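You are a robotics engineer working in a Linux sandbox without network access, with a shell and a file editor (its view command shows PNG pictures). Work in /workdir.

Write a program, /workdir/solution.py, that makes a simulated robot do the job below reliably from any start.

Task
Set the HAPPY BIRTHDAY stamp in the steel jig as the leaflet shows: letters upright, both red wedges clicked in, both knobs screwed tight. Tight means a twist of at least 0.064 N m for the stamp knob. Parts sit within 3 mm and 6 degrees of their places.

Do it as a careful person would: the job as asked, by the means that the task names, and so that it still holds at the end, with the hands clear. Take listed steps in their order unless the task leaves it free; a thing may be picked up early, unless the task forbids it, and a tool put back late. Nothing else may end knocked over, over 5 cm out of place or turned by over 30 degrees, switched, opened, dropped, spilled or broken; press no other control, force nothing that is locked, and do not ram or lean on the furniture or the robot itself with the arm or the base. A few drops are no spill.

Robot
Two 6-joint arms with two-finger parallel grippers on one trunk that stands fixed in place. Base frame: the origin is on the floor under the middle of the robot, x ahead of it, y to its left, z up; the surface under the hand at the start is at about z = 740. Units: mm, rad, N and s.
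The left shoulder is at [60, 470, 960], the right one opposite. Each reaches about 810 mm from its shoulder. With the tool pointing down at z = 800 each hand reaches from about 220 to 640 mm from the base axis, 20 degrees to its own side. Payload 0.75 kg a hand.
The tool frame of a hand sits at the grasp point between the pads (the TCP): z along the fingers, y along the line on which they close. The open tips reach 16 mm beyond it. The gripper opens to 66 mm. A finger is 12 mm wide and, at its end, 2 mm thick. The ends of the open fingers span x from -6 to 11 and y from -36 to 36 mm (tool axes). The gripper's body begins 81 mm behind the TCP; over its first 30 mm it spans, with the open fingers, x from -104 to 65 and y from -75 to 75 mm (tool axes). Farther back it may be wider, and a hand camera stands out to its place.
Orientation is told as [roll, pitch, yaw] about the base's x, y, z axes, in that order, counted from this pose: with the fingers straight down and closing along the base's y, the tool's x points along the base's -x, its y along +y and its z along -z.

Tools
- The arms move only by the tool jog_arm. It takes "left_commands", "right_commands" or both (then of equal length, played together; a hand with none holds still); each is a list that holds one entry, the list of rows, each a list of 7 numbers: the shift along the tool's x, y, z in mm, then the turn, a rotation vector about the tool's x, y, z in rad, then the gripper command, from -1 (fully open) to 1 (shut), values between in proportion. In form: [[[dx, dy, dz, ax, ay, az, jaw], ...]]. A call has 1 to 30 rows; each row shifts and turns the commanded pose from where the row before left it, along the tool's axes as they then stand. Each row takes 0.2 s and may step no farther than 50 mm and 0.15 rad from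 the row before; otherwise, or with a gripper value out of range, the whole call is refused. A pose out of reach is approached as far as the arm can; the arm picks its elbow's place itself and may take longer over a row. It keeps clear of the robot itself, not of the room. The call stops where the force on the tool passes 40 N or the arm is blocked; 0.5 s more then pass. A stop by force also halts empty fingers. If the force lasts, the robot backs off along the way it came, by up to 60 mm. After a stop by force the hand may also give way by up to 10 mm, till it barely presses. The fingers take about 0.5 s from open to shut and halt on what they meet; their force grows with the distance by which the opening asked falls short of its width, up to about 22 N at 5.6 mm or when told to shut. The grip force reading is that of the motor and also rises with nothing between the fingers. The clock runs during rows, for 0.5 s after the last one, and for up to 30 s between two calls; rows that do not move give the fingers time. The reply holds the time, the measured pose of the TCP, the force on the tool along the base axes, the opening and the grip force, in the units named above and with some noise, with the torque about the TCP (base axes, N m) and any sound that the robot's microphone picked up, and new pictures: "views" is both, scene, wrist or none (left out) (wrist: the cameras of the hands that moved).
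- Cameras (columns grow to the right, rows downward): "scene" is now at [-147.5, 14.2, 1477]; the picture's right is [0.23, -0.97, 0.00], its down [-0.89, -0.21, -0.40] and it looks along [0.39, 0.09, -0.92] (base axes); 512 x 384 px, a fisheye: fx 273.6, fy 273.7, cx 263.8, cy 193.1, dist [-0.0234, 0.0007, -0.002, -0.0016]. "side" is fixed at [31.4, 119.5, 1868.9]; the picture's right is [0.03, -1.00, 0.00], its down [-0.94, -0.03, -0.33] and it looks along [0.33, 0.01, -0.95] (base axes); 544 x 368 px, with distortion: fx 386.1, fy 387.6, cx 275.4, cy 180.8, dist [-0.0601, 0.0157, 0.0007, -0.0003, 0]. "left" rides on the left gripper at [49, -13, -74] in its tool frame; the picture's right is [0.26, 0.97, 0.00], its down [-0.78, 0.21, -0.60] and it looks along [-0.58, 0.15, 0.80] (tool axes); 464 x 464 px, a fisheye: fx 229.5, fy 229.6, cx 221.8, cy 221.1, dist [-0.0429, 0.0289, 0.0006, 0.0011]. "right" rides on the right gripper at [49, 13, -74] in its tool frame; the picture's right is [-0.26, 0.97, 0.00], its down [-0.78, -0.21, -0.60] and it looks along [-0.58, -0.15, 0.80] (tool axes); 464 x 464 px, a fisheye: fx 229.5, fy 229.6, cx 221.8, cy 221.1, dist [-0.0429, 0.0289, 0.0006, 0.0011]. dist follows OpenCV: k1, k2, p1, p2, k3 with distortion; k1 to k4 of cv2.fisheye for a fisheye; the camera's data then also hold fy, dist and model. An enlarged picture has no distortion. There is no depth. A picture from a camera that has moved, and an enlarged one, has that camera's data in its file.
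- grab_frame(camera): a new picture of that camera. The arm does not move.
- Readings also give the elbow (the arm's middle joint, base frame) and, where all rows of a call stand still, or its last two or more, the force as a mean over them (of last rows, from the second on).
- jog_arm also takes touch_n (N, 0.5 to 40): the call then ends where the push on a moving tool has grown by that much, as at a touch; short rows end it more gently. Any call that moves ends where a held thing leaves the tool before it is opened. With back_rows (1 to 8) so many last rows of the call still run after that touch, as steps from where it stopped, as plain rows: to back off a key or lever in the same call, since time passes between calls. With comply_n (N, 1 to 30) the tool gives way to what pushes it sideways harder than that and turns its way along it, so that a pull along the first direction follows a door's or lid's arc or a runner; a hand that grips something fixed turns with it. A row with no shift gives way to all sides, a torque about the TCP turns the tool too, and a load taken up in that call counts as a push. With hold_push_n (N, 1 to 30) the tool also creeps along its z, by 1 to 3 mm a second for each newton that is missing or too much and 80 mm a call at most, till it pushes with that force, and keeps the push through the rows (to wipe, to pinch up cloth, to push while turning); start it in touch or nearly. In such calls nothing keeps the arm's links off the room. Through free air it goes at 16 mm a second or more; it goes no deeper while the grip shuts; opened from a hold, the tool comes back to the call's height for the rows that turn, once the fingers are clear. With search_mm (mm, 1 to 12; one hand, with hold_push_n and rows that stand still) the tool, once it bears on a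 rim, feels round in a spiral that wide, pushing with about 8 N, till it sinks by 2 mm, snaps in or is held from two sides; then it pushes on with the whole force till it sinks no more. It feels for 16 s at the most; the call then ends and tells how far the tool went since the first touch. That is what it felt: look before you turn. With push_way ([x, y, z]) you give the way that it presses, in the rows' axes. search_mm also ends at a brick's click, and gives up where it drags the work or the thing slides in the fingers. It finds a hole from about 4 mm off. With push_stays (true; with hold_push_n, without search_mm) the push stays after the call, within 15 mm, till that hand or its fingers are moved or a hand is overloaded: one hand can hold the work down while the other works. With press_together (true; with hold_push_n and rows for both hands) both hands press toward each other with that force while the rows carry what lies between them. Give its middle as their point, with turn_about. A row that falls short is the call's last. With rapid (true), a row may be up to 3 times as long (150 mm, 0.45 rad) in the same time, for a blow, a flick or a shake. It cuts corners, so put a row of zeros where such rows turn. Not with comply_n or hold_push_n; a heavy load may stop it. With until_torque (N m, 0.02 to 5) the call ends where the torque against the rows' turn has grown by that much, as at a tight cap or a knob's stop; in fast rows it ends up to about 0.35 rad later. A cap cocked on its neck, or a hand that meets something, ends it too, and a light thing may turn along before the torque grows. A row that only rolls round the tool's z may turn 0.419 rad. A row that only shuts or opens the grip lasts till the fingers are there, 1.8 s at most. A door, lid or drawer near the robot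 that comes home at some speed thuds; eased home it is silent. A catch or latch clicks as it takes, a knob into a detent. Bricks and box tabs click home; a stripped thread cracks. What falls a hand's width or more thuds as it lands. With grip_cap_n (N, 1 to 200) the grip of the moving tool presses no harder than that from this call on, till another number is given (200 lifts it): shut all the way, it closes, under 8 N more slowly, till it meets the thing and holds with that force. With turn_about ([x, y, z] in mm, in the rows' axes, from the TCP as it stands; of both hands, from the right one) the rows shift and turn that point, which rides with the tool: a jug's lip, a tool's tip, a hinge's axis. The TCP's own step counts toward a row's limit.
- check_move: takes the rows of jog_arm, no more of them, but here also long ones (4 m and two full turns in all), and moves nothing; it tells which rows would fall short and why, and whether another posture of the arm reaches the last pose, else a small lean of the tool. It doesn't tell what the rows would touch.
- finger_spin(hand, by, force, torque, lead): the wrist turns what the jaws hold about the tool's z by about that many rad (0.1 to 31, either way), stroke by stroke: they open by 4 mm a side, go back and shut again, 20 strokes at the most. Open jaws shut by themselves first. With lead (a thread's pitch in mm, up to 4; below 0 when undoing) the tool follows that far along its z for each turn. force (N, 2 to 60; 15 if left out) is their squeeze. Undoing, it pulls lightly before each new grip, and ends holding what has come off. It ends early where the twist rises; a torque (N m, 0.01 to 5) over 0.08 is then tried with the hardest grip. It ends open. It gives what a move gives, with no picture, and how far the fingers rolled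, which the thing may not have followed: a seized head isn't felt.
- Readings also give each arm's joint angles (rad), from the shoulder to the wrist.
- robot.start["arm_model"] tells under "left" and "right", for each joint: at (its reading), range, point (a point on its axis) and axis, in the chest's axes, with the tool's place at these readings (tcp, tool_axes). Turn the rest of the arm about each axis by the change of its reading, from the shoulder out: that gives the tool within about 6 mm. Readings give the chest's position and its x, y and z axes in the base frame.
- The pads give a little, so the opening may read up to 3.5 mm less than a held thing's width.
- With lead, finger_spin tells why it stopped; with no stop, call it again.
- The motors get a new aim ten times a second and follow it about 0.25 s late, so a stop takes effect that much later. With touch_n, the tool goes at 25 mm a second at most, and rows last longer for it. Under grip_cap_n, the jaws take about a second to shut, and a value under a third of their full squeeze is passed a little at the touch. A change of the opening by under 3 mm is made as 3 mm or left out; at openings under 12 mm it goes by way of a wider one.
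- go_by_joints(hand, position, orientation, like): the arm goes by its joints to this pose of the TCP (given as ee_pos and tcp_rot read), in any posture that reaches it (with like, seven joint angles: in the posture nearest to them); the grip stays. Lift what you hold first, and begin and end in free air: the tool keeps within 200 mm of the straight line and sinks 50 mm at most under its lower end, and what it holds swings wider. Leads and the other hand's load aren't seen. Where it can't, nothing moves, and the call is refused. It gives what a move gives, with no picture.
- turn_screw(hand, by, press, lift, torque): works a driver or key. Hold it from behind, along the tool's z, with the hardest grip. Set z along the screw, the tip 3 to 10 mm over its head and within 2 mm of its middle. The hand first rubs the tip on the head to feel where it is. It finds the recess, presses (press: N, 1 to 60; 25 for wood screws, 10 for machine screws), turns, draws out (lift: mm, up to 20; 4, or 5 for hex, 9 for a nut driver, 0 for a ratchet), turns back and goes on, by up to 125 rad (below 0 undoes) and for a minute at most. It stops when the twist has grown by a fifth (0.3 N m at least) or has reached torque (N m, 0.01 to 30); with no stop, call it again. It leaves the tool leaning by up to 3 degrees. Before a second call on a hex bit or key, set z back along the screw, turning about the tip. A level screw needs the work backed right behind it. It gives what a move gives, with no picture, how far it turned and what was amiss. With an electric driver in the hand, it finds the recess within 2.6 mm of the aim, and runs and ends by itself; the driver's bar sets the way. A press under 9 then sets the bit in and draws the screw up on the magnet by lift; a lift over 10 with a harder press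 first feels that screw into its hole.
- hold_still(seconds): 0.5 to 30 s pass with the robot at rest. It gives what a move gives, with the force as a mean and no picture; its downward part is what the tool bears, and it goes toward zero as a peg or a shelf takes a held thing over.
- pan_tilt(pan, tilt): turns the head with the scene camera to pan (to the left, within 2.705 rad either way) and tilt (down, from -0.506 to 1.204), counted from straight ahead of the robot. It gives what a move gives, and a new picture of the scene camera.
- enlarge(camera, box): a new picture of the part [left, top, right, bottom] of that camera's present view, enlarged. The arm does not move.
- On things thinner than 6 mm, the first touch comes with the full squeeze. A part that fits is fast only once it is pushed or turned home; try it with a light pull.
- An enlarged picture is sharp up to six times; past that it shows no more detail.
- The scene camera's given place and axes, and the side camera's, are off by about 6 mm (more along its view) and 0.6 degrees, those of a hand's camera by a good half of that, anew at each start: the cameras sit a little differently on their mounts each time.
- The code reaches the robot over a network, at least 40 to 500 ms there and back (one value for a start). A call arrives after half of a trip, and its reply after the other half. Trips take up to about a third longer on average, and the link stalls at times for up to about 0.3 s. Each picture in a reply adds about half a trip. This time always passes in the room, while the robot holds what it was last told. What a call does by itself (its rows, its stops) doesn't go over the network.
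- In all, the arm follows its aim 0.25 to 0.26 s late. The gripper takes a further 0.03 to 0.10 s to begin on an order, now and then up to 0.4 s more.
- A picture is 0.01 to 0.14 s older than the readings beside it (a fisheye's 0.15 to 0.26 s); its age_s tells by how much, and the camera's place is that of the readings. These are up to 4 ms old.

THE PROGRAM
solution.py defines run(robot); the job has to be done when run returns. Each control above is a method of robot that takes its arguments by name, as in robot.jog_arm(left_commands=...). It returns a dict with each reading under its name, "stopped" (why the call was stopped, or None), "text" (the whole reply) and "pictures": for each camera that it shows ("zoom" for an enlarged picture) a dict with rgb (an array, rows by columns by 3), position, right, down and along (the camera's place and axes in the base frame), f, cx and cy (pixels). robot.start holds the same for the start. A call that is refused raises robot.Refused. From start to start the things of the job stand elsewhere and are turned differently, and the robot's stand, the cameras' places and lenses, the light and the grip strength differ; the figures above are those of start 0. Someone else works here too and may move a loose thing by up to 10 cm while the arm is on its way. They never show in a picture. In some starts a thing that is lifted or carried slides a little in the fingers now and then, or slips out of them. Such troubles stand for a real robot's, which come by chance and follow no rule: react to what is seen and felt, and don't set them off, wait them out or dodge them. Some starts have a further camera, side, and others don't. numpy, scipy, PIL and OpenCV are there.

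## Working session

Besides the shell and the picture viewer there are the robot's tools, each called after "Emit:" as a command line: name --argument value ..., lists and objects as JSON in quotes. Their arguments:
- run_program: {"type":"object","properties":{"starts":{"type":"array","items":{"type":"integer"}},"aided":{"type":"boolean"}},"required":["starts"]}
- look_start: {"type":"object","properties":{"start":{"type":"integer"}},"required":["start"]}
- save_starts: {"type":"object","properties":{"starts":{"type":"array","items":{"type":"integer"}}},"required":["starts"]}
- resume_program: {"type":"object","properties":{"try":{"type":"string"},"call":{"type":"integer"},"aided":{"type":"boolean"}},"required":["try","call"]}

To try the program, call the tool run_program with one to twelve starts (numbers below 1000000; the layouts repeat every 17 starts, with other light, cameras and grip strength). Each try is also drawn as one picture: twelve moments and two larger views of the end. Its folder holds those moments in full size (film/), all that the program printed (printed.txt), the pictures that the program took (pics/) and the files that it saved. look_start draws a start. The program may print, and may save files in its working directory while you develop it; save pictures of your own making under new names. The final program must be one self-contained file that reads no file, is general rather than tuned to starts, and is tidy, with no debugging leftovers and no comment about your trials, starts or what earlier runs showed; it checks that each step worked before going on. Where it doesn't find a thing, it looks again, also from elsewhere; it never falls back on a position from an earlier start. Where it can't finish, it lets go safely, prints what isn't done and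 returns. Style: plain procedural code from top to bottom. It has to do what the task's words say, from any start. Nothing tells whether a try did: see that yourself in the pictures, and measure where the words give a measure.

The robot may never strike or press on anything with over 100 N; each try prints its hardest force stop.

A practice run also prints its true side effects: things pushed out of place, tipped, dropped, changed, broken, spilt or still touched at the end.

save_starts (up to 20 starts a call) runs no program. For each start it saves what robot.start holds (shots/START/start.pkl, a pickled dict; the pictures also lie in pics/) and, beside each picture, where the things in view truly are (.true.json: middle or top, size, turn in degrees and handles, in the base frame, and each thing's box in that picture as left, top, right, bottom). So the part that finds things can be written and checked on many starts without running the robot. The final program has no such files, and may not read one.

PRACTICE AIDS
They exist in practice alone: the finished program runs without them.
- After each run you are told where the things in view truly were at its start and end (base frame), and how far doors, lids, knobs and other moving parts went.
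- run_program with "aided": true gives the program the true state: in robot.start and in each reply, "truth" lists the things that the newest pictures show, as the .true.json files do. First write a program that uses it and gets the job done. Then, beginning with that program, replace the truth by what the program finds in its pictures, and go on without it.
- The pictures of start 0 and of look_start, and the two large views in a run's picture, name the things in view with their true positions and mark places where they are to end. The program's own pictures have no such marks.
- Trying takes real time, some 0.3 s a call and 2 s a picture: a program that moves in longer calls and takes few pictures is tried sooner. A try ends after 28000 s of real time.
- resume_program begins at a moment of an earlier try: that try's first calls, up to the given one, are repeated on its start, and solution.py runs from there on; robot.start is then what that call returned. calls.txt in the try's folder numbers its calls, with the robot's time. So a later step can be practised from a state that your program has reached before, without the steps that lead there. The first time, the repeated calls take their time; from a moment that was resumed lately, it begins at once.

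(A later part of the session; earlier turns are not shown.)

```bash
cd /workdir; cat src/p1_geometry.py src/p2_models.py src/p3_fit.py
```

```text
"""Sets the HAPPY BIRTHDAY stamp in its steel jig, in the order that the leaflet gives.

The head camera finds the parts, and the stamps serve as landmarks for calibrating cameras and joints.
Each part is measured again by a hand camera before it is gripped, while it is held and once it is placed.
Units are mm, rad, N and s. A pose is a 4 x 4 matrix in the base frame unless it is said otherwise.
"""
import itertools
from collections import Counter

import cv2
import numpy as np
from numpy.linalg import inv, norm
from scipy import ndimage
from scipy.optimize import least_squares
from scipy.spatial import ConvexHull
from scipy.spatial.transform import Rotation


class Record:
    """A bundle of named values."""

    def __init__(self, **values):
        vars(self).update(values)


class Trouble(Exception):
    """A step has not worked."""


# ---------------------------------------------------------------- poses and cameras

X, Y, Z = np.eye(3)
DEG = np.pi / 180
TABLE = 740.0


def rigid(shift=(0, 0, 0), turn=(0, 0, 0)):
    """The pose with this origin and rotation vector; arrays of them give arrays of poses."""
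    shift, turn = np.broadcast_arrays(np.asarray(shift, float), np.asarray(turn, float))
    pose = np.zeros(shift.shape[:-1] + (4, 4))
    if turn.size:
        pose[..., :3, :3] = Rotation.from_rotvec(turn.reshape(-1, 3).copy()).as_matrix().reshape(turn.shape + (3,))
    pose[..., :3, 3] = shift
    pose[..., 3, 3] = 1
    return pose


def about(axis, angle):
    return rigid(turn=np.multiply.outer(angle, axis))


def origin(pose):
    return pose[..., :3, 3]


def turn_of(pose):
    return Rotation.from_matrix(pose[..., :3, :3]).as_rotvec()


def heading(pose):
    return np.arctan2(pose[1, 0], pose[0, 0])


def carry(pose, points):
    """Points given in a pose's own axes, in the axes that the pose is given in."""
    points = np.asarray(points, float)
    moved = points @ np.swapaxes(pose[..., :3, :3], -1, -2)
    return moved + (origin(pose) if points.ndim == 1 else origin(pose)[..., None, :])


def unit(vectors):
    return vectors / (norm(vectors, axis=-1, keepdims=True) + 1e-12)


def view_of(picture):
    """A picture of the robot's with its camera's nominal pose."""
    u, _, vt = np.linalg.svd(np.array([picture['right'], picture['down'], picture['along']], float).T)
    pose = rigid(picture['position'])
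    pose[:3, :3] = u @ vt
    return Record(rgb=np.asarray(picture['rgb']), pose=pose,
                  focal=np.array([picture['f'], picture.get('fy', picture['f'])], float),
                  centre=np.array([picture['cx'], picture['cy']], float),
                  fisheye=picture['dist'] if picture.get('model') == 'fisheye' else None)


def project(view, points):
    local = (np.asarray(points, float) - origin(view.pose)) @ view.pose[:3, :3]
    if view.fisheye is None:
        return local[..., :2] / np.maximum(local[..., 2:], 1e-3) * view.focal + view.centre
    angle = np.arctan2(norm(local[..., :2], axis=-1, keepdims=True), local[..., 2:])
    radius = angle * np.polyval([*view.fisheye[::-1], 1], angle ** 2)
    return unit(local[..., :2]) * radius * view.focal + view.centre


def rays(view, pixels):
    """The directions in which a view without distortion sees these pixels."""
    flat = (np.asarray(pixels, float) - view.centre) / view.focal
    return np.concatenate([flat, np.ones_like(flat[..., :1])], -1) @ view.pose[:3, :3].T


def on_level(view, pixels, height):
    way = rays(view, pixels)
    return origin(view.pose) + way * (height - view.pose[2, 3]) / way[..., 2:]


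def in_picture(view, pixels, border):
    size = np.array(view.rgb.shape[1::-1])
    return ((pixels >= border) & (pixels <= size - 1 - border)).all(-1)


def sample(image, pixels):
    pixels = pixels.astype(np.float32)
    return cv2.remap(image, pixels[..., 0], pixels[..., 1], cv2.INTER_LINEAR, borderMode=cv2.BORDER_REPLICATE)


# ---------------------------------------------------------------- the arms' kinematics

UPPER_ARM, FOREARM, HAND = np.array([59.55, 0, 300]), 300.0, 199.8
SIDES = {'left': 1, 'right': -1}
DOWN = np.diag([-1.0, 1, -1, 1])


def links(arm, joints):
    """The poses of upper arm, forearm and tool at these joint angles."""
    q = np.moveaxis(np.asarray(joints, float), -1, 0)
    upper = rigid(arm.shoulder, np.multiply.outer(q[0], Z)) @ about(Y, q[1])
    fore = upper @ rigid(UPPER_ARM, np.multiply.outer(q[2], Y))
    wrist = fore @ rigid(FOREARM * Z, np.multiply.outer(q[3], Z)) @ about(Y, q[4])
    return upper, fore, wrist @ rigid(HAND * Z, np.multiply.outer(q[5], Z))


def tool_at(arm, joints):
    return links(arm, joints)[2]


def joints_for(arm, tool):
    """The joint angles, elbow up and wrist bent down, for poses of the tool; nan where out of reach."""
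    wrist = origin(tool) - HAND * tool[..., :3, 2] - arm.shoulder
    upper, lean = norm(UPPER_ARM), np.arctan2(UPPER_ARM[0], UPPER_ARM[2])
    cosine = ((wrist ** 2).sum(-1) - upper ** 2 - FOREARM ** 2) / (2 * upper * FOREARM)
    bend = np.arccos(np.clip(cosine, -1, 1))
    waist = np.arctan2(wrist[..., 1], wrist[..., 0])
    slope = np.arctan2(norm(wrist[..., :2], axis=-1), wrist[..., 2])
    shoulder = slope - np.arctan2(FOREARM * np.sin(bend), upper + FOREARM * np.cos(bend)) - lean
    rest = about(Y, -shoulder - bend - lean) @ about(Z, -waist) @ tool
    joints = np.stack([waist, shoulder, bend + lean, np.arctan2(rest[..., 1, 2], rest[..., 0, 2]),
                       np.arccos(np.clip(rest[..., 2, 2], -1, 1)),
                       np.arctan2(rest[..., 2, 1], -rest[..., 2, 0])], -1)
    return np.where((np.abs(cosine) <= 1)[..., None], joints, np.nan)


# ---------------------------------------------------------------- the parts' shapes

def block(xs, ys, zs):
    return np.array(list(itertools.product(xs, ys, zs)), float)


def turned(profile, x=0.0, sides=32):
    """The corners of a solid of revolution about z, from its (height, radius) pairs."""
    angles = (np.arange(sides) + 0.5) * 2 * np.pi / sides
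    return np.array([(x + r * np.cos(a), r * np.sin(a), z) for z, r in profile for a in angles])


def patch(xs, ys, z):
    return np.array([(xs[0], ys[0], z), (xs[1], ys[0], z), (xs[1], ys[1], z), (xs[0], ys[1], z)], float)


def faces_of(solid):
    return np.unique(ConvexHull(solid).equations.round(5), axis=0)


def shape_of(solids, marks=(), spacing=1.5, bevel=0.15):
    """A part's model from convex solids and polygons painted on it.

    It holds points along the outer edges, each with the edge's direction and the normals of its two faces.
    The edges show a little inside the solids' own, by the bevel.
    """
    faces = [faces_of(solid) for solid in solids]
    edges = []
    for solid, planes in zip(solids, faces):
        on = np.abs(solid @ planes[:, :3].T + planes[:, 3]) < 0.01
        for i, j in zip(*np.nonzero(np.triu(on.T.astype(int) @ on == 2, 1))):
            edges.append((*solid[on[:, i] & on[:, j]], planes[i, :3], planes[j, :3]))
    for mark in marks:
        normal = unit(np.cross(mark[1] - mark[0], mark[2] - mark[1]))
        edges += [(a, b, normal, normal) for a, b in zip(mark, np.roll(mark, 1, 0))]
    rows = []
    for a, b, first, second in edges:
        count = max(1, int(norm(b - a) / spacing))
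        rows += [(a + (b - a) * (k + 0.5) / count, unit(b - a), first, second) for k in range(count)]
    points, ways, first, second = np.array(rows).transpose(1, 0, 2)
    fold = (first * second).sum(1)
    buried = np.zeros(len(points), bool)
    for own, other in ((first, second), (second, first)):
        probe = points + 0.4 * unit(other - fold[:, None] * own) - 0.03 * own
        for planes in faces:
            buried |= (probe @ planes[:, :3].T + planes[:, 3] < 0).all(1) & (fold < 0.9999)
    keep = ~buried
    points = points - bevel * (first + second) * ((fold < 0.9999) / (1 + fold))[:, None]
    faces = [planes + (0, 0, 0, bevel) for planes in faces]
    corners = np.vstack(solids)
    return Record(solids=solids, faces=faces, points=points[keep], ways=ways[keep], first=first[keep],
                  second=second[keep], sharp=((fold < 0.87) | (fold > 0.9999))[keep], corners=corners,
                  middle=(corners.min(0) + corners.max(0)) / 2)


STAMP_HEIGHT, STAMP_DEPTH = 36.0, 20.0
FRAME_HEIGHT, SLOT_END, SLOT_MIDDLE, STUD_X, STUD_TOP = 16.0, 71.5, 21.0, 96.0, 28.0
JIG_HEIGHT = 8.0
RED_LINE = (-6.7, 6.7), (-8.9, -6.8)


def frame_shape():
    heights, along = (0, FRAME_HEIGHT), (-SLOT_END, SLOT_END)
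    solids = [block(along, (-10.5, 10.5), heights)]
    marks = []
    for s in (-1, 1):
        solids += [block(along, (31.5 * s, 40 * s), heights), block((SLOT_END * s, 114 * s), (-40, 40), heights),
                   turned([(FRAME_HEIGHT, 3), (STUD_TOP - 0.8, 3), (STUD_TOP, 2.2)], STUD_X * s, 16)]
        y = SLOT_MIDDLE * s
        marks.append(np.array([(74, y, FRAME_HEIGHT), (83, y - 7, FRAME_HEIGHT), (83, y + 7, FRAME_HEIGHT)], float))
    return shape_of(solids, marks, 2.0)


def jig_shape():
    stop = np.vstack([block((-15, 15), (0, 8), (JIG_HEIGHT,)), block((-15, 15), (0,), (13,)),
                      block((-15, 15), (2.5, 8), (16,))])
    places = [rigid((x, 40.5, 0)) for x in (-85, 85)] + [rigid((114.6, 0, 0), -90 * DEG * Z)]
    stops = [carry(about(Z, a) @ place, stop) for a in (0, np.pi) for place in places]
    tabs = [block((127.5 * s, 148 * s), (-12, 12), (0, 4)) for s in (-1, 1)]
    return shape_of(stops + tabs + [block((-127.5, 127.5), (-53.2, 53.2), (0, JIG_HEIGHT))], spacing=2.0)


def wedge_shape():
    """Upright, with the origin on the floor of the slot that it sits in."""
    body = np.vstack([block((-4.5, 4.5), (-9.75, 9.75), (0.4,)), block((-6.55, 6.55), (-9.75, 9.75), (10, 38))])
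    return shape_of([body] + [block((-6.55, 6.55), (9.75 * s, 13.55 * s), (16.1, 18.9)) for s in (-1, 1)], spacing=1.0)


def knob_shape():
    """Upright, with the mouth of its hole at the origin."""
    hole = turned([(0, 3.3)], sides=12)[::-1]
    return shape_of([turned([(0, 10.5), (1, 11), (22, 8.5)]), turned([(22, 8.5), (29, 14), (41, 14), (46, 9)])],
                    [hole], 1.0, 0.0)


# A finger at its tip and at its root: its span in x, its span in y outward from the opening, and its z.
FINGER = ((-1.94, 7.55), (-14.7, 20.5)), ((-0.09, 2.8), (3.45, 15.2)), (16.23, -20.2)
FINGERTIP = np.array([2.8, 0, 14.8])


def resting(shape, turn):
    """The pose, turned like another, in which a shape touches the level z = 0 with its middle over the origin."""
    turn = rigid(-origin(turn)) @ turn
    return rigid(-carry(turn, shape.middle) * (1, 1, 0) - carry(turn, shape.corners)[:, 2].min() * Z) @ turn


def kind_of(name, shape, colour, rests, twins=(0,), grips=(), rounding=0.0):
    """A kind of part.

    Rests are the turns in which it can lie on a level, the steadiest first. Twins are the turns about its own z
    that change nothing. Grips are the (axis, point, width) at which the fingertips may close on it; they give the
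    grasps, which are poses of the tool in the part's axes.
    """
    rests = [resting(shape, rigid(turn=turn)) for turn in rests]
    boxes = [(rigid((s.min(0) + s.max(0)) / 2), np.ptp(s, axis=0) / 2, rounding) for s in shape.solids]
    leans = about(Z, np.array([0, np.pi]))[:, None] @ about(Y, np.arange(0, 360, 5) * DEG) @ rigid(-FINGERTIP)
    grasps = [(rigid(point, np.cross(Y, axis) * np.pi / 2) @ lean, width)
              for axis, point, width in grips for lean in leans.reshape(-1, 4, 4)]
    return Record(name=name, shape=shape, colour=colour, rests=rests, twins=about(Z, np.array(twins) * DEG),
                  grasps=np.array([grasp for grasp, _ in grasps]), widths=np.array([width for _, width in grasps]),
                  boxes=boxes, radius=norm(shape.corners - shape.middle, axis=1).max())


def stamp_kind(length, marks, twins):
    wood = block((-length / 2, length / 2), (-10, 10), (3, STAMP_HEIGHT))
    rubber = block((1 - length / 2, length / 2 - 1), (-9, 9), (0, 3))
    shape = shape_of([wood, rubber], marks, 1.0)
    grips = [(axis, (0, 0, z), width) for z in (23, 14, 30) for axis, width in ((Y, STAMP_DEPTH), (X, length))]
    return kind_of('stamp', shape, 'tan', [0 * X, 90 * DEG * Y, 90 * DEG * X, np.pi * X], twins, grips)


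LETTER_STAMP = stamp_kind(16.0, [patch(*RED_LINE, STAMP_HEIGHT)], (0,))
FLOWER_STAMP = stamp_kind(24.0, [], (0, 180))
STAMPS = [LETTER_STAMP, FLOWER_STAMP]
FRAME = kind_of('frame', frame_shape(), 'teal', [0 * X], (0,), [(Y, (x, 0, 7), 21.0) for x in (0, -15, 15)])
WEDGE = kind_of('wedge', wedge_shape(), 'red', [90 * DEG * Y, 180 * DEG * X], (0, 180),
                [(Y, (0, 0, 28), 19.5), (Y, (0, 0, 8), 19.5), (Z, (0, 0, 19), 37.6)])
KNOB = kind_of('knob', knob_shape(), 'brown', [86 * DEG * Y, 0 * X, 180 * DEG * X], range(0, 360, 15),
               [(Y, (0, 0, 35), 28.0), (Z, (0, 0, 23), 46.0)], 8.0)
JIG = kind_of('jig', jig_shape(), 'grey', [0 * X], (0, 180))
FINISHED = kind_of('finished', shape_of([block((-114, 114), (-40, 40), (0, 38)),
                                         block((-110, 110), (-14, 14), (38, 62))]), 'teal', [0 * X])
DRAWING = kind_of('drawing', shape_of([block((-194, 194), (117, 257), (-0.1, 0))], (), 8.0, 0.0), 'teal', [0 * X])
DRAWING.rests = [rigid(-94 * Y, 60 * DEG * X)]
LEAFLET = kind_of('leaflet', shape_of([block((-211, 211), (0, 305), (-40, 0))], spacing=8.0), 'grey', [0 * X])


# ---------------------------------------------------------------- fitting a shape to a picture's edges

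def hidden_by(faces, eye, points, margin):
    """Which points lie behind a convex solid, grown by a margin, as seen from the eye."""
    near = faces[:, :3] @ eye + faces[:, 3] - margin
    far = points @ faces[:, :3].T + faces[:, 3] - margin
    crossing = near / (near - far + 1e-12)
    enter = np.where((near > 0) & (far <= 0), crossing, 0).max(1)
    leave = np.where((near <= 0) & (far > 0), crossing, 1).min(1)
    return (enter < leave) & ~((near > 0) & (far > 0)).any(1)


def edges_in_view(view, shape, pose, screens):
    """Which of a shape's edge points a view shows. Screens are the (faces, pose, margin) of other solids."""
    eye = carry(inv(pose), origin(view.pose))
    first, second = (((eye - shape.points) * normal).sum(1) > 0 for normal in (shape.first, shape.second))
    shown = (first != second) | (first & second & shape.sharp)
    shown = np.flatnonzero(shown & in_picture(view, project(view, carry(pose, shape.points)), 5))
    for faces, place, margin in [(faces, pose, -0.15) for faces in shape.faces] + screens:
        back = inv(place)
        shown = shown[~hidden_by(faces, carry(back, origin(view.pose)), carry(back @ pose, shape.points[shown]), margin)]
    return shown


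def edges_across(view, pixels, normals, reach):
    """The picture's edges along each normal: their offsets in pixels, and how clear each is, from 0 to 1."""
    steps = np.arange(-reach - 4, reach + 5)
    along = normals[:, ::-1] * (1, -1)
    grid = (pixels[:, None, None] + steps[:, None, None] * normals[:, None, None]
            + np.arange(-3, 4)[:, None] * along[:, None, None])
    strip = sample(view.rgb, grid.reshape(len(pixels), -1, 2)).reshape(len(pixels), len(steps), -1, 3)
    strip = strip.mean(2, dtype=np.float32)
    level = ndimage.uniform_filter1d(strip, 7, axis=1) + 10
    slope = ndimage.gaussian_filter1d(strip, 1.0, axis=1, order=1)
    grey = level / level.sum(2, keepdims=True) * slope.sum(2, keepdims=True)
    size = norm(grey, axis=2) + 2.5 * norm(slope - grey, axis=2)
    before, after = np.roll(size, 1, 1), np.roll(size, -1, 1)
    crisp = size - (np.roll(size, 3, 1) + np.roll(size, -3, 1)) / 2
    contrast = np.maximum(crisp - 1.5 * np.median(size), 0) / level.mean(2)
    clear = np.where((size > before) & (size >= after), contrast / (contrast + 0.04), 0)
    offsets = steps + np.clip(0.5 * (before - after) / (before - 2 * size + after - 1e-9), -0.5, 0.5)
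    return offsets[:, 4:-4], clear[:, 4:-4]


GUESSES = np.vstack([np.zeros(6), np.random.default_rng(0).normal(size=(2500, 6))])


def fit(views, shape, pose, spread, axes=None, screens=()):
    """Fit a shape's pose to the edges in some views.

    Spread is how far the given pose may be off: three shifts and three turns in degrees, in the base's axes or in
    those of the pose `axes`. Returns the pose and the share of its edges that were found.
    """
    pivot = rigid(carry(pose, shape.middle))
    if axes is not None:
        pivot[:3, :3] = axes[:3, :3]
    local = inv(pivot) @ pose
    spread = np.asarray(spread, float) * np.repeat([1, DEG], 3)

    def posed(x):
        return pivot @ rigid((x * spread)[..., :3], (x * spread)[..., 3:]) @ local

    def measure(x, reach):
        """The edges near the outline at x, and how far each unit of x moves the outline across them."""
        poses, lines = posed(x + np.vstack([np.zeros(6), 0.01 * np.eye(6)])), []
        for view in views:
            shown = edges_in_view(view, shape, poses[0], list(screens))
            shown = shown[::1 + len(shown) // 500]
            if len(shown):
                pixels = project(view, carry(poses, shape.points[shown]))
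                ahead = project(view, carry(poses[0], shape.points[shown] + 0.01 * shape.ways[shown]))
                normals = unit(ahead - pixels[0])[:, ::-1] * (1, -1)
                lines.append((view, pixels[0], normals, 100 * ((pixels[1:] - pixels[0]) * normals).sum(2).T))
        if sum(len(line[1]) for line in lines) < 12:
            return None
        slopes = np.vstack([line[3] for line in lines])
        scale = np.sqrt((slopes ** 2).sum(1).mean())
        reach = int(np.clip(reach * scale, 5, 90))
        offsets, clear = (np.vstack(part) for part in zip(*(edges_across(*line[:3], reach) for line in lines)))
        return slopes, scale, reach, offsets, clear

    x = np.zeros(6)
    for width in (1.0, 0.35, 0.12):
        found = measure(x, 3 * width)
        if found is None:
            return pose, 0.0
        slopes, scale, reach, offsets, clear = found
        if width * scale < 1:
            break
        blur = max(0.8, 0.2 * width * scale)
        score = np.minimum(ndimage.gaussian_filter1d(clear, blur, axis=1, mode='constant') * blur * 2.5, 1)
        columns = np.clip(np.rint(width * GUESSES @ slopes.T).astype(int) + reach, 0, 2 * reach)
        total = score[np.arange(len(score)), columns].mean(1) - 0.004 * ((x + width * GUESSES) ** 2).sum(1)
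        x = x + width * GUESSES[total.argmax()]
    for blurs in ((3, 2, 2, 1.5), (1.5, 1, 1, 1)):
        slopes, _, _, offsets, clear = measure(x, 0) or found
        step, rows = np.zeros(6), np.arange(len(slopes))
        for blur in blurs:
            weights = clear * np.exp(-0.5 * ((offsets - (slopes @ step)[:, None]) / blur) ** 2)
            best = weights.argmax(1)
            weighted = slopes.T * weights[rows, best]
            step = np.linalg.solve(weighted @ slopes + np.eye(6), weighted @ offsets[rows, best] - x)
        x = x + step
    return posed(x), (weights[rows, best] > 0.15).mean()
```

```bash
cd /workdir; cat src/p4_letters.py src/p6_arms.py src/p7_clearance.py
```

```text
# ---------------------------------------------------------------- reading a stamp's top

def bar(left, right, low, high):
    return [(left, low), (right, low), (right, high), (left, high)]


def slant(x0, y0, x1, y1, width):
    return [(x0, y0), (x0 + width, y0), (x1 + width, y1), (x1, y1)]


def bowl(right, low, high):
    angles = np.linspace(-np.pi / 2, np.pi / 2, 13)
    r, y = (high - low) / 2, (low + high) / 2
    outer = [(-5, low), *zip(right - r + r * np.cos(angles), y + r * np.sin(angles)), (-5, high)]
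    inner = [(-5, low + 2.1), *zip(right - r - 0.6 + (r - 2.1) * np.cos(angles), y + (r - 2.1) * np.sin(angles)),
             (-5, high - 2.1)]
    return outer + inner[::-1]


STEM = bar(-5.3, -2.6, -4.7, 8.2)
GLYPHS = {
    'A': [slant(-6.3, -4.7, -1.6, 8.2, 2.7), slant(3.6, -4.7, -1.1, 8.2, 2.7), bar(-3.5, 3.5, -1.4, 0.6)],
    'B': [STEM, bowl(5.3, 1.0, 8.2), bowl(6.0, -4.7, 3.0)],
    'D': [STEM, bowl(6.1, -4.7, 8.2)],
    'E': [bar(-4.9, -2.2, -4.7, 8.2), bar(-4, 5.2, 6.1, 8.2), bar(-4, 4.6, 0.8, 2.9), bar(-4, 5.5, -4.7, -2.6)],
    'F': [bar(-4.4, -1.7, -4.7, 8.2), bar(-4, 5.1, 6.1, 8.2), bar(-4, 4.8, 0.0, 2.1)],
    'H': [STEM, bar(2.8, 5.5, -4.7, 8.2), bar(-3, 3, 0.8, 3.1)],
    'I': [bar(-1.35, 1.35, -4.7, 8.2)],
    'K': [STEM, slant(-5.0, 0.2, 3.0, 8.2, 3.1), slant(3.4, -4.7, -2.3, 2.5, 3.2)],
    'L': [bar(-4.4, -1.7, -4.7, 8.2), bar(-4, 5.2, -4.7, -2.6)],
    'P': [bar(-4.9, -2.2, -4.7, 8.2), bowl(5.8, -0.1, 8.2)],
    'R': [STEM, bowl(5.6, 0.2, 8.2), slant(3.4, -4.7, 0.0, 0.8, 3.0)],
    'T': [bar(-5.5, 5.5, 6.1, 8.2), bar(-1.35, 1.35, -4.7, 8.2)],
    'Y': [bar(-1.35, 1.35, -4.7, 0.8), slant(-1.4, 0.6, -5.9, 8.2, 2.8), slant(-1.4, 0.6, 3.1, 8.2, 2.8)],
}
FLOWER = '*'
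SIGNS = [*GLYPHS, FLOWER]


def top_pattern(sign):
    """The middle 15 x 19 mm of a stamp's top, a pixel to a mm with y along the rows, centred and normalised."""
    image = np.full((190, 150, 3), 240, np.uint8)
    ring = np.exp(2j * np.pi * np.arange(24) / 24)
    if sign == FLOWER:
        discs = [(petal + 3.1 * ring, (215, 70, 100)) for petal in 4.7 * ring[::4]] + [(2.9 * ring, (245, 190, 70))]
        paints = [(np.c_[disc.real, disc.imag], colour) for disc, colour in discs]
    else:
        paints = [(stroke, (35, 35, 35)) for stroke in GLYPHS[sign]] + [(bar(*np.ravel(RED_LINE)), (200, 50, 55))]
    for polygon, colour in paints:
        cv2.fillPoly(image, [np.rint(np.array(polygon) * 160 + (1192, 1512)).astype(np.int32)], colour, shift=4)
    image = cv2.resize(cv2.GaussianBlur(image.astype(np.float32), (0, 0), 4), (15, 19), interpolation=cv2.INTER_AREA)
    image -= image.mean((0, 1))
    return image / norm(image)


PATTERNS = {sign: top_pattern(sign) for sign in SIGNS}


def likeness(view, pose, signs, reach):
    """How well each sign matches on a stamp's top, for shifts in y and x of up to reach, a mm apart."""
    x, y = np.meshgrid(np.arange(-2 * reach - 14.5, 2 * reach + 15), np.arange(-2 * reach - 18.5, 2 * reach + 19))
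    pixels = project(view, carry(pose, np.stack([x / 2, y / 2, np.full_like(x, STAMP_HEIGHT)], -1)))
    image = cv2.resize(sample(view.rgb, pixels).astype(np.float32), None, fx=0.5, fy=0.5, interpolation=cv2.INTER_AREA)
    return np.array([cv2.matchTemplate(image, PATTERNS[sign], cv2.TM_CCOEFF_NORMED) for sign in signs])


def peak_of(scores):
    """The shift in x and y from the middle of a table of scores to its peak."""
    row, column = np.add(np.unravel_index(scores[1:-1, 1:-1].argmax(), np.subtract(scores.shape, 2)), 1)
    a, b, c = np.array([scores[row, column - 1:column + 2], scores[row - 1:row + 2, column]]).T
    nudge = np.clip(0.5 * (a - c) / (a - 2 * b + c - 1e-9), -1, 1)
    return np.array([*((column, row) + nudge - len(scores) // 2), 0])


def read_top(view, pose, reach, step):
    """Read a stamp at turns `step` degrees apart: its sign, its pose, the match, and the lead over other readings."""
    turns = np.arange(0, 360, step) * DEG
    poses = pose @ about(Z, turns)
    scores = np.array([likeness(view, trial, SIGNS, reach) for trial in poses])
    table = scores.max((2, 3))
    turn, sign = np.unravel_index(table.argmax(), table.shape)
    match = table[turn, sign]
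    table[(np.cos(turns - turns[turn]) > 0.7) | (SIGNS[sign] == FLOWER), sign] = 0
    return SIGNS[sign], poses[turn] @ rigid(peak_of(scores[turn, sign])), match, match - table.max()


# ---------------------------------------------------------------- moving an arm

JOINT_LOW = np.array([-2.0, -1.5, 0.47, -2.9, 0.2, -2.9])
JOINT_HIGH = np.array([2.0, 1.2, 2.9, 2.9, 2.05, 2.9])
SAG = np.array([0, -8, 0, 2, -2, 0]) * 1e-3
LEAST_STEP = np.array([1, 1, 1.5, 3, 3, 3]) * 1e-3
STIFFNESS = np.array([43, 265, 227, 10, 37, 10]) * 1e3
WIDE_OPEN = 66.0


def read_tool(reply, name):
    return rigid(reply[name + '_ee_pos'], Rotation.from_euler('xyz', reply[name + '_tcp_rot']).as_rotvec()) @ DOWN


def arm_of(start, name):
    """An arm's state. Joints and tool are the true ones, as far as its errors are calibrated."""
    lens = view_of(start['pictures'][name])
    mount = inv(read_tool(start, name)) @ lens.pose
    shoulder = np.array([60.0, 470 * SIDES[name], 960])
    arm = Record(name=name, side=SIDES[name], lens=lens, nominal_shoulder=shoulder, shoulder=shoulder,
                 nominal_mount=mount, mount=mount, offsets=np.zeros(6), lean=np.zeros(6), push=0.0,
                 opening=WIDE_OPEN, width=WIDE_OPEN, load=None, hold=None, parked=False, tint=None)
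    locate(arm, read_tool(start, name))
    arm.goal = arm.tool
    return arm


def read_joints(arm, read):
    return joints_for(Record(shoulder=arm.nominal_shoulder), read)


def locate(arm, read):
    arm.read = read
    arm.joints = read_joints(arm, read) + arm.offsets
    arm.tool = tool_at(arm, arm.joints)
    if arm.load:
        arm.load.pose = arm.tool @ arm.hold


def note(cell, reply):
    cell.clicks += any(sound in str(reply.get('heard')) for sound in ('snap', 'click'))
    for arm in cell.arms:
        arm.width = reply[arm.name + '_width']
        locate(arm, read_tool(reply, arm.name))
    return reply


def jog(cell, arm, steps, **options):
    """Play rows of six numbers with the arm's present opening."""
    rows = [[*map(float, step), 1 - 2 * float(arm.opening) / WIDE_OPEN] for step in steps]
    arm.parked = False
    for first in range(0, len(rows), 30):
        reply = note(cell, cell.robot.jog_arm(**{arm.name + '_commands': [rows[first:first + 30]]}, **options))
        if reply['stopped']:
            arm.lean, arm.push, arm.goal = -SAG / play_at(arm.joints), 0.0, arm.tool
            if not options:
                raise Trouble(f"the {arm.name} arm was stopped: {reply['stopped']}")
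            break
    return reply


def play_at(joints):
    """How far each joint's aim has to go back before friction lets the joint follow."""
    return (np.array([3.5, 30, 10, 5, 7, 5]) + np.multiply.outer(joints[..., 1], [0, 13, 0, 0, 0, 0])) * 1e-3


def give_at(arm, joints):
    """How far each joint's aim has to go on for the fingertips to push down with one newton."""
    nudged = carry(tool_at(arm, joints[:, None] + 1e-4 * np.eye(6)), FINGERTIP)
    return (carry(tool_at(arm, joints), FINGERTIP)[:, 2:] - nudged[..., 2]) / 1e-4 / STIFFNESS


def follow(cell, arm, path, lead=0.5, push=0.0, **options):
    """Move along a path of joint angles from its first on, and come to push down by so many newtons on the way.

    Each aim leads its joint by a share of the play, in the direction in which the joint goes.
    """
    if not np.isfinite(path).all() or (np.abs(np.diff(path, axis=0)) > 1).any():
        raise Trouble(f'a move is out of the {arm.name} arm\'s reach')
    leans = [arm.lean]
    for step in np.diff(path, axis=0):
        leans.append(np.clip(leans[-1] + step / LEAST_STEP, -lead, lead))
    pushes = arm.push + np.clip(push - arm.push, *np.outer((-3, 3), np.arange(len(path))))[:, None]
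    aims = tool_at(arm, path - arm.offsets + SAG + leans * play_at(path) + pushes * give_at(arm, path))
    steps = []
    for change in inv(aims[:-1]) @ aims[1:]:
        count = int(max(norm(origin(change)) / 49, norm(turn_of(change)) / 0.149)) + 1
        turn = turn_of(change) / count
        steps += [[*carry(rigid(turn=-k * turn), origin(change) / count), *turn] for k in range(count)]
    arm.lean, arm.push, arm.goal = leans[-1], pushes[-1, 0], tool_at(arm, path[-1])
    return jog(cell, arm, steps + [np.zeros(6)] * 2, **options)


def line(start, end, stride):
    """Poses along a straight way, at most a stride apart; a degree of turn counts as three mm."""
    shift, turn = origin(end) - origin(start), turn_of(end @ inv(start))
    shares = np.linspace(0, 1, 2 + int(max(norm(shift), 3 * norm(turn) / DEG) / stride))[1:, None]
    return rigid(origin(start) + shares * shift, shares * turn) @ rigid(-origin(start)) @ start


def glide(cell, arm, *tools, stride=8.0, touching=False, **options):
    """Move in straight lines: from where the tool is or, while it is touching something, from its last goal."""
    start = arm.goal if touching else arm.tool
    ways = [line(*ends, stride) for ends in zip((start, *tools), tools)]
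    return follow(cell, arm, joints_for(arm, np.vstack([start[None], *ways])), **options)


def ease(cell, arm):
    """Take the push off a hand that bears on something."""
    follow(cell, arm, np.linspace(joints_for(arm, arm.goal), arm.joints, 2 + int(arm.push / 3)), lead=0)


def miss(arm, tool, point=FINGERTIP):
    return carry(tool, point) - carry(arm.tool, point)


def settle(cell, arm, tool, tolerance, point=FINGERTIP):
    """Glide to a pose, and correct till a point of the tool is within a tolerance of it that grows after some tries."""
    for extra in 0.3 * np.maximum(np.arange(-3, 7), 0):
        reply = glide(cell, arm, tool)
        if norm(miss(arm, tool, point)) < tolerance + extra or reply[arm.name + '_ft_force'][2] > 14:
            break
    if norm(miss(arm, tool, point)) > tolerance + 2:
        raise Trouble(f'the {arm.name} hand does not get where it is sent')


def feel_round(cell, arm, tool, radius):
    """Take a hand that bears on something once round a level circle."""
    glide(cell, arm, *rigid(carry(about(Z, np.arange(9) * np.pi / 4), radius * X)) @ tool, tool, touching=True)


def set_jaws(cell, arm, opening):
    arm.opening = opening
    jog(cell, arm, np.zeros((4, 6)))


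def raised(pose, height):
    return rigid(np.multiply.outer(height, Z)) @ pose


# ---------------------------------------------------------------- keeping clear of things

def hand_balls(arm, opening):
    """Balls (x, y, z, radius) that cover a hand, in the tool's axes."""
    balls = [(55, -14 * arm.side, -83, 16), (35, 0, -102, 19), (-82, 0, -122, 31), (-45, 0, -112, 25),
             (0, 0, -135, 48), (0, 0, -175, 42), (0, 0, -205, 48)] + [(0, y, -97, 24) for y in range(-60, 61, 20)]
    for s in (-1, 1):
        for share in (0.02, 0.1, 0.2, 0.32, 0.46, 0.62, 0.8, 1):
            (left, right), (inner, outer), z = (tip + share * np.subtract(root, tip) for tip, root in FINGER)
            radius, y = (outer - inner) / 2, s * (opening + inner + outer) / 2
            balls += [(x, y, z, radius) for x in np.linspace(left + 0.6 * radius, right - 0.6 * radius, 4)]
        balls += [(x, s * (opening / 2 + 12), z, 13) for x in (-9, 16) for z in (-34, -50, -66)]
    return np.array(balls)


def load_balls(kind, hold):
    points = kind.shape.points[::len(kind.shape.points) // 80]
    return np.c_[carry(hold, points), np.zeros(len(points))]


def boxes_of(things):
    return [(thing.pose @ place, half, rounding) for thing in things for place, half, rounding in thing.kind.boxes]


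def obstacles(cell, *but):
    """Boxes (pose, half sizes, rounding) for table, walls, the robot's deck, the next table and the things."""
    (_, right), (back, left) = cell.bounds
    room = [((0, -2000, 0), (2000, 2000, TABLE)), ((0, -2000, 0), (2000, right, 2000)),
            ((back, -2000, 0), (2000, 2000, 2000)), ((-500, -700, 0), (182, 700, 835)), ((0, left, 0), (2000, 2000, 860))]
    return ([(rigid(np.add(low, high) / 2), np.subtract(high, low) / 2, 0.0) for low, high in room]
            + boxes_of([thing for thing in cell.things if thing not in but]))


def clearance(poses, balls, boxes, enough):
    """For each pose, the gap between balls that ride on it and the nearest box, up to what is enough."""
    gaps = np.full(len(poses), float(enough))
    centres = carry(poses, balls[:, :3]).reshape(-1, 3)
    radii, owners = np.tile(balls[:, 3], len(poses)), np.repeat(np.arange(len(poses)), len(balls))
    low, high = (np.ascontiguousarray(centres.T + s * (radii + enough)) for s in (-1, 1))
    for pose, half, rounding in boxes if len(poses) else ():
        middle, extent = origin(pose)[:, None], np.abs(pose[:3, :3]) @ half[:, None]
        near = np.flatnonzero(((low < middle + extent) & (high > middle - extent)).all(0))
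        beyond = np.abs((centres[near] - origin(pose)) @ pose[:3, :3]) - half + rounding
        distance = norm(np.maximum(beyond, 0), axis=1) + np.minimum(beyond.max(1), 0) - rounding
        np.minimum.at(gaps, owners[near], distance - radii[near])
    return gaps


FOREARM_BALLS = np.array([(0, 0, z, 45) for z in range(0, 300, 50)], float)


def arm_clearance(arm, joints, opening, boxes, enough, load=np.zeros((0, 4))):
    _, forearm, tool = links(arm, joints)
    return np.minimum(clearance(tool, np.vstack([hand_balls(arm, opening), load]), boxes, enough),
                      clearance(forearm, FOREARM_BALLS, boxes, enough))


def strain(joints):
    """A cost that grows as a joint nears the end of its range, and is infinite beyond it."""
    slack = np.nan_to_num(np.minimum(joints - JOINT_LOW, JOINT_HIGH - joints), nan=-1).min(-1)
    return np.where(slack > 0, np.exp(-slack / 0.12), np.inf)


def sweep(arm, start, end):
    """Joint angles evenly on the way from one set to another, a row apart."""
    tools = tool_at(arm, np.linspace(start, end, 11))
    changes = inv(tools[:-1]) @ tools[1:]
    rows = 10 * max(norm(origin(changes), axis=1).max() / 36, norm(turn_of(changes), axis=1).max() / 0.135)
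    return np.linspace(start, end, 2 + int(max(rows, np.abs(end - start).max() / 0.25)))[1:]


def parking(arm):
    return joints_for(arm, rigid((250, 480 * arm.side, 1000)) @ DOWN)


def travel(cell, arm, tool):
    """Go to a pose through free air, in an arc as high as it takes. The other arm is parked first."""
    goal, start = joints_for(arm, tool), arm.joints
    if not np.isfinite(goal).all():
        raise Trouble(f'a place is out of the {arm.name} arm\'s reach')
    if np.abs(goal - parking(arm)).max() > 0.01:
        park(cell, *[other for other in cell.arms if other is not arm])
    boxes = obstacles(cell, arm.load)
    load = load_balls(arm.load.kind, arm.hold) if arm.load else np.zeros((0, 4))
    opening = max(arm.opening, arm.width)
    ends = arm_clearance(arm, np.array([start, goal]), opening, boxes, 25, load)
    best = (-np.inf, None)
    for middle, lift in itertools.product(([], [parking(arm)]), (0.05, 0.12, 0.22, 0.35)):
        up = np.array([0, -lift, 0, 0, 0, 0])
        stops = [start, start + up, *middle, goal + up, goal]
        legs = [sweep(arm, *leg) for leg in zip(stops, stops[1:])]
        gaps = [arm_clearance(arm, leg, opening, boxes, 25, load).min() for leg in legs]
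        room = min(gaps[0] - (ends[0] - 25), *gaps[1:-1], gaps[-1] - (ends[1] - 25))
        best = max(best, (room, legs), key=lambda route: route[0])
        if room > 22:
            break
    if best[0] < 8:
        raise Trouble(f'the {arm.name} arm has no free way')
    follow(cell, arm, np.vstack([start, *best[1]]))


def park(cell, *arms):
    for arm in arms:
        if not arm.parked:
            travel(cell, arm, tool_at(arm, parking(arm)))
            arm.parked = True
```

```bash
cd /workdir; cat src/p8_calibration.py src/p9_plan.py
```

```text
# ---------------------------------------------------------------- taking pictures

def enlarged(cell, camera, view, points):
    """An enlarged picture of the part of a camera's whole view that holds these points."""
    pixels, size = project(view, points), np.array(view.rgb.shape[1::-1])
    low, high = np.clip(pixels.min(0), 0, size - 40), np.clip(pixels.max(0), 40, size)
    box = [int(value) for value in (*low, *np.maximum(high, low + 40))]
    return view_of(cell.robot.enlarge(camera=camera, box=box)['pictures']['zoom'])


def head_view(cell):
    """A sharp view of the whole table, with the arms out of the way."""
    park(cell, *cell.arms)
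    whole = view_of(cell.robot.grab_frame(camera='scene')['pictures']['scene'])
    tiles = [enlarged(cell, 'scene', whole, block((x - 155, x + 155), (y - 180, y + 180), (TABLE,)))
             for x in (350, 640) for y in (300, -40, -380)]
    view = stitch(whole, tiles)
    view.pose = cell.head_error @ view.pose
    view.tint = table_tint([view])
    return view


def hand_view(cell, arm, points):
    """An enlarged view of these points by a hand's camera, with the camera's true pose."""
    arm.lens.pose = arm.tool @ arm.mount
    nominal = arm.read @ arm.nominal_mount
    view = enlarged(cell, arm.name, arm.lens, points)
    locate(arm, rigid(origin(view.pose) - origin(nominal)) @ arm.read)
    view.pose, view.tint = arm.lens.pose @ inv(nominal) @ view.pose, arm.tint
    return view


def around(centre, reach):
    return centre + reach * np.vstack([np.eye(3), -np.eye(3)])


# ---------------------------------------------------------------- calibration

def finger_outline(opening):
    """A model of the open fingers' outline as the hand's camera sees it."""
    (tip_xs, root_xs), (tip_ys, root_ys), (tip_z, root_z) = FINGER
    points, ways = [], []
    for s in (-1, 1):
        inner, outer, inner_root, outer_root = s * (opening / 2 + np.array([*tip_ys, *root_ys]))
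        back = np.array([tip_xs[0], inner, tip_z])
        for a, b, count in ((back, (tip_xs[1], inner, tip_z), 12), (back, (root_xs[0], inner_root, root_z), 20),
                            (np.array([tip_xs[1], outer, tip_z]), (16.1, outer_root, root_z), 20)):
            points += list(np.linspace(a, b, count + 2)[1:-1])
            ways += [unit(b - a)] * count
    facing = np.tile(unit(X - Z), (len(points), 1))
    return Record(faces=[], points=np.array(points), ways=np.array(ways), first=facing, second=facing,
                  sharp=np.ones(len(points), bool), middle=np.array([48.0, 0, -74]))


def finger_sightings(arm, shots):
    """The open fingers' tips in the tool's axes, and the directions in which the hand's camera sees them."""
    views = [Record(**{**vars(view), 'pose': arm.mount}) for view, _ in shots]
    tool, share = fit(views, finger_outline(arm.width), np.eye(4), (3, 1.5, 1.5, 0.3, 0.3, 0.3), arm.mount)
    points = block(FINGER[0][0], (-arm.width / 2, arm.width / 2), FINGER[2][:1])[:4 * (share > 0.7)]
    return points, unit(carry(inv(arm.mount) @ tool, points))


def calibration_tour(cell, arm, marks, count):
    """Joint angles as unlike as can be, well clear of everything, from which the hand sees several marks."""
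    random = np.random.default_rng(1).uniform
    places = random((260, -40, 845), (620, 520, 930), (3000, 3)) * (1, arm.side, 1)
    spin, lean, roll = random((0, 0, 0), (360, 50, 360), (3000, 3)).T * DEG
    joints = joints_for(arm, rigid(places) @ about(Z, spin) @ about(Y, lean) @ about(Z, roll) @ DOWN)
    joints = joints[strain(joints) < 0.5]
    cameras = tool_at(arm, joints) @ arm.mount
    sights = marks - origin(cameras)[:, None]
    ahead = (unit(sights) * cameras[:, None, :3, 2]).sum(2)
    shown = ((norm(sights, axis=2) < 330) & (ahead > 0.68) & (unit(sights)[..., 2] < -0.5)).sum(1)
    free = arm_clearance(arm, joints, WIDE_OPEN, obstacles(cell), 60) > 55
    joints = joints[free & (shown >= min(4, np.sort(shown * free)[-8 * count]))]
    scaled, chosen = joints / joints.std(0), [0]
    while len(chosen) < count:
        chosen.append(norm(scaled[:, None] - scaled[chosen], axis=2).min(1).argmax())
    tour = [arm.joints]
    while chosen:
        tour.append(joints[chosen.pop(np.abs(joints[chosen] - tour[-1]).max(1).argmin())])
    return tour[1:]


def sightings(view, stamps, reach):
    """Which of the stamps' tops a view shows, and in which directions of the camera's own axes."""
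    numbers, ways = [], []
    for number, stamp in enumerate(stamps):
        top = carry(stamp.pose, STAMP_HEIGHT * Z)
        sight = top - origin(view.pose)
        if in_picture(view, project(view, top), 15) and norm(sight) < 1.6 * view.focal[0] and unit(sight)[2] < -0.4:
            scores = likeness(view, stamp.pose, [stamp.sign], reach)[0]
            if scores[1:-1, 1:-1].max() > 0.72:
                numbers.append(number)
                ways.append(unit(carry(inv(view.pose) @ stamp.pose, peak_of(scores) + STAMP_HEIGHT * Z)))
    return np.array(numbers, int), np.reshape(ways, (-1, 3))


HEAD_SPREAD = np.array([7, 7, 9, 0.012, 0.012, 0.012])
ARM_SPREAD = np.array([0.015] * 3 + [0.05] * 3 + [3, 3, 6] + [0.008] * 3 + [3, 1.5, 0.7])


def adjust(cell, head, shots, fingers, stamps, reach):
    """Find the head camera's pose, the arms' errors and the stamps' places that best agree with the pictures.

    An arm's errors are its joint offsets, its camera's pose on the mount and the shift of its shoulder.
    Returns the smaller of the two arms' counts of sightings that agree with the result.
    """
    nominal = inv(cell.head_error) @ head.pose
    tops = np.array([carry(stamp.pose, STAMP_HEIGHT * Z) for stamp in stamps])
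    from_head, from_hands = sightings(head, stamps, 4), []
    for arm, taken in zip(cell.arms, shots):
        rows = []
        for shot, (view, joints) in enumerate(taken):
            view.pose = tool_at(arm, joints + arm.offsets) @ arm.mount
            rows += [(shot, number, *way) for number, way in zip(*sightings(view, stamps, reach))]
        rows = np.reshape(rows, (-1, 5))
        from_hands.append((np.array([joints for _, joints in taken]), *rows[:, :2].T.astype(int), rows[:, 2:]))

    def unpack(x):
        arms = [Record(offsets=values[:6], mount=arm.nominal_mount @ rigid(values[6:9], values[9:12]),
                       shoulder=arm.nominal_shoulder + values[12:])
                for arm, values in zip(cell.arms, x[6:36].reshape(2, -1) * ARM_SPREAD)]
        shifts = np.c_[30 * x[36:].reshape(-1, 2), np.zeros(len(stamps))]
        return nominal @ rigid(*(x[:6] * HEAD_SPREAD).reshape(2, 3)), arms, shifts

    def errors(x):
        camera, arms, shifts = unpack(x)
        parts = [(unit(carry(inv(camera), (tops + shifts)[from_head[0]])) - from_head[1]) / 0.0004]
        for arm, (joints, shot, number, ways) in zip(arms, from_hands):
            back = inv(tool_at(arm, joints + arm.offsets) @ arm.mount)[shot]
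            parts.append((unit(carry(back, (tops + shifts)[number, None])[:, 0]) - ways) / 0.0015)
        return parts + [(unit(carry(inv(arm.mount), points)) - ways) / 0.001 for arm, (points, ways) in zip(arms, fingers)]

    x = np.zeros(36 + 2 * len(stamps))
    for scale in (30, 8, 3, 1.5):
        for _ in range(2):
            weights = [1 / np.hypot(1, norm(part, axis=1, keepdims=True) / scale) for part in errors(x)]
            x = least_squares(lambda y: np.r_[np.vstack([w * e for w, e in zip(weights, errors(y))]).ravel(), y],
                              x, max_nfev=3).x
    head.pose, arms, shifts = unpack(x)
    cell.head_error = head.pose @ inv(nominal)
    for arm, found in zip(cell.arms, arms):
        vars(arm).update(vars(found))
        locate(arm, arm.read)
    for stamp, shift in zip(stamps, shifts):
        stamp.pose = rigid(shift) @ stamp.pose
    return min((norm(part, axis=1) < 3).sum() for part in errors(x)[1:3])


def calibrate(cell):
    """Let both hands look at the stamps from many sides, and work out where cameras and tools truly are."""
    note(cell, cell.robot.pan_tilt(pan=0.0, tilt=0.87))
    head = head_view(cell)
    cell.bounds = table_bounds(head)
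    cell.things = survey(head, cell.bounds, [])
    stamps = [thing for thing in cell.things if thing.sign and upright(thing)]
    if len(stamps) < 8:
        raise Trouble('too few stamps can be read to calibrate by')
    marks = np.array([carry(stamp.pose, STAMP_HEIGHT * Z) for stamp in stamps])
    shots = []
    for arm in cell.arms:
        shots.append([])
        for joints in calibration_tour(cell, arm, marks, 12):
            travel(cell, arm, tool_at(arm, joints))
            view = view_of(cell.robot.grab_frame(camera=arm.name)['pictures'][arm.name])
            shots[-1].append((view, read_joints(arm, view.pose @ inv(arm.nominal_mount))))
        arm.tint = table_tint([view for view, _ in shots[-1]])
    adjust(cell, head, shots, [], stamps, 50)
    for reach in (12, 4):
        fingers = [finger_sightings(arm, taken) for arm, taken in zip(cell.arms, shots)]
        agreeing = adjust(cell, head, shots, fingers, stamps, reach)
    if agreeing < 25:
        raise Trouble('the calibration does not agree with the pictures')
    park(cell, *cell.arms)
    cell.bounds, cell.things = table_bounds(head), []


# ---------------------------------------------------------------- planning how to get a part to its place

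JAW_GAP = 4.5
MOVE_COST = 2.0


def hover(tool):
    """The pose above a grasp at which the fingertips clear everything on the table."""
    return raised(tool, np.maximum(TABLE + 60 - carry(tool, FINGERTIP)[..., 2], 25))


def grasp_costs(arm, kind, poses, boxes, gap):
    """The cost of each grasp of a part at each of these poses: by reach alone, or with boxes by room as well."""
    slopes = np.einsum('...i,gij->...gj', poses[..., 2, :3], kind.grasps[:, :3, :3])
    usable = np.nonzero((slopes[..., 2] < -np.cos(58 * DEG)) & (np.abs(slopes[..., 1]) < 0.52))
    tools, widths = poses[usable[:-1]] @ kind.grasps[usable[-1]], kind.widths[usable[-1]]
    joints = joints_for(arm, tools)
    cost = 2 * strain(joints) + 1.5 * (1 + tools[:, 2, 2]) + 4 * np.abs(tools[:, 2, 1])
    for width in np.unique(widths[np.isfinite(cost)]) if boxes else ():
        chosen = np.flatnonzero(np.isfinite(cost) & (widths == width))
        above = joints_for(arm, hover(tools[chosen]))
        fine = np.isfinite(strain(above)) & (np.abs(above - joints[chosen]).max(1) < 0.6)
        gaps = np.zeros(len(chosen))
        gaps[fine] = np.minimum(arm_clearance(arm, joints[chosen[fine]], width + 2 * gap, boxes, 15),
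                                arm_clearance(arm, above[fine], WIDE_OPEN, boxes, 20) - 5)
        cost[chosen] += np.where(gaps > 1, 4 * np.exp(-gaps / 2.5), np.inf)
    costs = np.full(slopes.shape[:-1], np.inf, np.float32)
    costs[usable] = cost
    return costs


def hold_costs(cell, kind, poses, boxes=None, gap=JAW_GAP):
    """Costs by pose, twin and hold. A hold is an arm with a grasp in which the fingers touch with their tips alone."""
    snug = np.zeros(len(kind.grasps))
    for width in np.unique(kind.widths):
        room = clearance(kind.grasps[kind.widths == width], hand_balls(cell.arms[1], width + 4), kind.boxes, 5)
        snug[kind.widths == width] = np.where(room > 1, 0, np.inf)
    return np.concatenate([grasp_costs(arm, kind, poses[:, None] @ kind.twins, boxes, gap) + snug.astype(np.float32)
                           for arm in cell.arms], 2)


def pick_costs(cell, thing, boxes):
    """The ways to take a part up: costs by skew, twin and hold, and for each skew the part's pose and the jaws' gap.

    The jaws may close somewhat askew on a part that is hard to reach, which turns it square to them.
    """
    ways = []
    for skew in np.array([0] if thing.kind is FRAME else [0, -10, 10, -20, 20, -28, 28]) * DEG:
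        if not ways or ways[0][0].min() > 2:
            pose, gap = rigid(middle_of(thing), skew * Z) @ rigid(-middle_of(thing)) @ thing.pose, JAW_GAP + 12 * abs(skew)
            ways.append((hold_costs(cell, thing.kind, pose[None], boxes, gap)[0] + 9 * abs(skew), pose, gap))
    return [np.array(column) for column in zip(*ways)]


def stages_for(cell, thing, rests=None):
    """Some free places on the table where a part can be put down to be gripped anew, and a cost for each."""
    (_, right), (back, left) = cell.bounds
    taken = np.ones((500, 800), np.uint8)
    taken[110:int(back / 2), int(right / 2) + 400:int(left / 2) + 400] = 0
    for pose, half, _ in boxes_of([other for other in cell.things if other is not thing]):
        corners = carry(pose, block(*zip(-half, half)))[:, 1::-1] / 2 + (400, 0)
        cv2.fillConvexPoly(taken, cv2.convexHull(np.rint(corners).astype(np.int32)), 1)
    room = 2 * ndimage.distance_transform_edt(1 - taken).astype(np.float32)
    random, count = cell.random, 12000
    places = rigid(random.uniform((240, -560, TABLE), (600, 420, TABLE), (count, 3)),
                   np.multiply.outer(random.uniform(0, 2 * np.pi, count), Z))
    rests = np.array(rests or thing.kind.rests[:-1] or thing.kind.rests)
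    chosen = random.integers(0, len(rests), count)
    poses = places @ rests[chosen]
    gaps = sample(room, carry(poses, load_balls(thing.kind, np.eye(4))[:, :3])[..., 1::-1] / 2 + (400, 0)).min(1)
    costs = (np.where(gaps > 8, 2 * np.exp(-gaps / 20), np.inf) + 0.5 * (chosen > 0)
             + norm(origin(places)[:, :2] - (320, -60), axis=1) / 500)
    order = np.argsort(costs + random.uniform(0, 6, count))[:2400 // max(len(thing.kind.twins), 8)]
    order = order[np.isfinite(costs[order])]
    return poses[order], costs[order]


def cheapest_chain(costs, tolls, ends):
    """The cost of the cheapest way from the first state to one of the last few, and its (hold, next state) moves.

    Costs are by state and by hold; a move needs one hold at both of its ends.
    """
    reached = np.where(np.arange(len(costs)) == 0, 0, np.inf)
    layers, best = [], (np.inf, [])
    while len(layers) < 4 and reached.min() + MOVE_COST < best[0]:
        picks = reached[:, None] + costs
        places = picks.min(0) + costs
        layers.append((picks.argmin(0), places.argmin(1)))
        reached = places.min(1) + tolls + MOVE_COST
        state = len(costs) - ends + reached[-ends:].argmin()
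        if reached[state] < best[0]:
            best = (reached[state], [])
            for sources, holds in layers[::-1]:
                best[1].insert(0, (holds[state], state))
                state = sources[holds[state]]
        reached[0] = reached[-ends:] = np.inf
    return best


def plan_move(cell, thing, goal=None, extra=0.0):
    """The first move of the best way to get a part to its goal, or else to any free place; None if there is none.

    Extra is a further cost at the goal for each arm and grasp. In the move, `approach` is the tool's pose in the
    part's axes before the jaws close, `grasp` the same after, and `target` the pose to put the part in.
    """
    kind, others = thing.kind, obstacles(cell, thing)
    picks, sources, gaps = pick_costs(cell, thing, others)
    picks += cell.random.uniform(0, max(cell.failures - 1, 0), picks.shape[-1] // 6).repeat(6)
    poses, tolls, total, chain = np.zeros((0, 4, 4)), np.zeros(1), np.inf, []
    costs = np.zeros((0, *picks.shape[1:]), np.float32)
    if goal is not None:
        poses, tolls = goal[None], np.zeros(2)
        costs = hold_costs(cell, kind, poses, others) + np.float32(np.ravel(extra))
        total, chain = cheapest_chain(np.vstack([picks.min((0, 1)), costs.min(1)]), tolls, 1)
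    if total > 2 * MOVE_COST + 2.5 and np.isfinite(picks).any():
        stages, fees = stages_for(cell, thing)
        ends, checked = len(poses) or len(stages), {len(stages)}
        poses, tolls = np.vstack([stages, poses]), np.insert(tolls, 1, fees)
        costs = np.vstack([hold_costs(cell, kind, stages), costs])
        least = np.vstack([picks.min((0, 1)), costs.min(1)])
        while ends:
            total, chain = cheapest_chain(least, tolls, ends)
            doubtful = [state - 1 for _, state in chain if state - 1 not in checked]
            if not doubtful:
                break
            costs[doubtful] = hold_costs(cell, kind, poses[doubtful], others)
            least[1:][doubtful] = costs[doubtful].min(1)
            least[1:][np.setdiff1d(range(len(poses)), [*checked, *doubtful])] += 0.1
            checked.update(doubtful)
    if not chain:
        return None
    hold, state = chain[0]
    side, number = divmod(hold, len(kind.grasps))
    skew, twin = divmod(picks[..., hold].argmin(), len(kind.twins))
    return Record(thing=thing, arm=cell.arms[side], grasp=kind.grasps[number], width=kind.widths[number],
                  gap=gaps[skew], last=len(chain) == 1, cost=total,
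                  approach=inv(thing.pose) @ sources[skew] @ kind.twins[twin] @ kind.grasps[number],
                  target=poses[state - 1] @ kind.twins[costs[state - 1, :, hold].argmin()])
```

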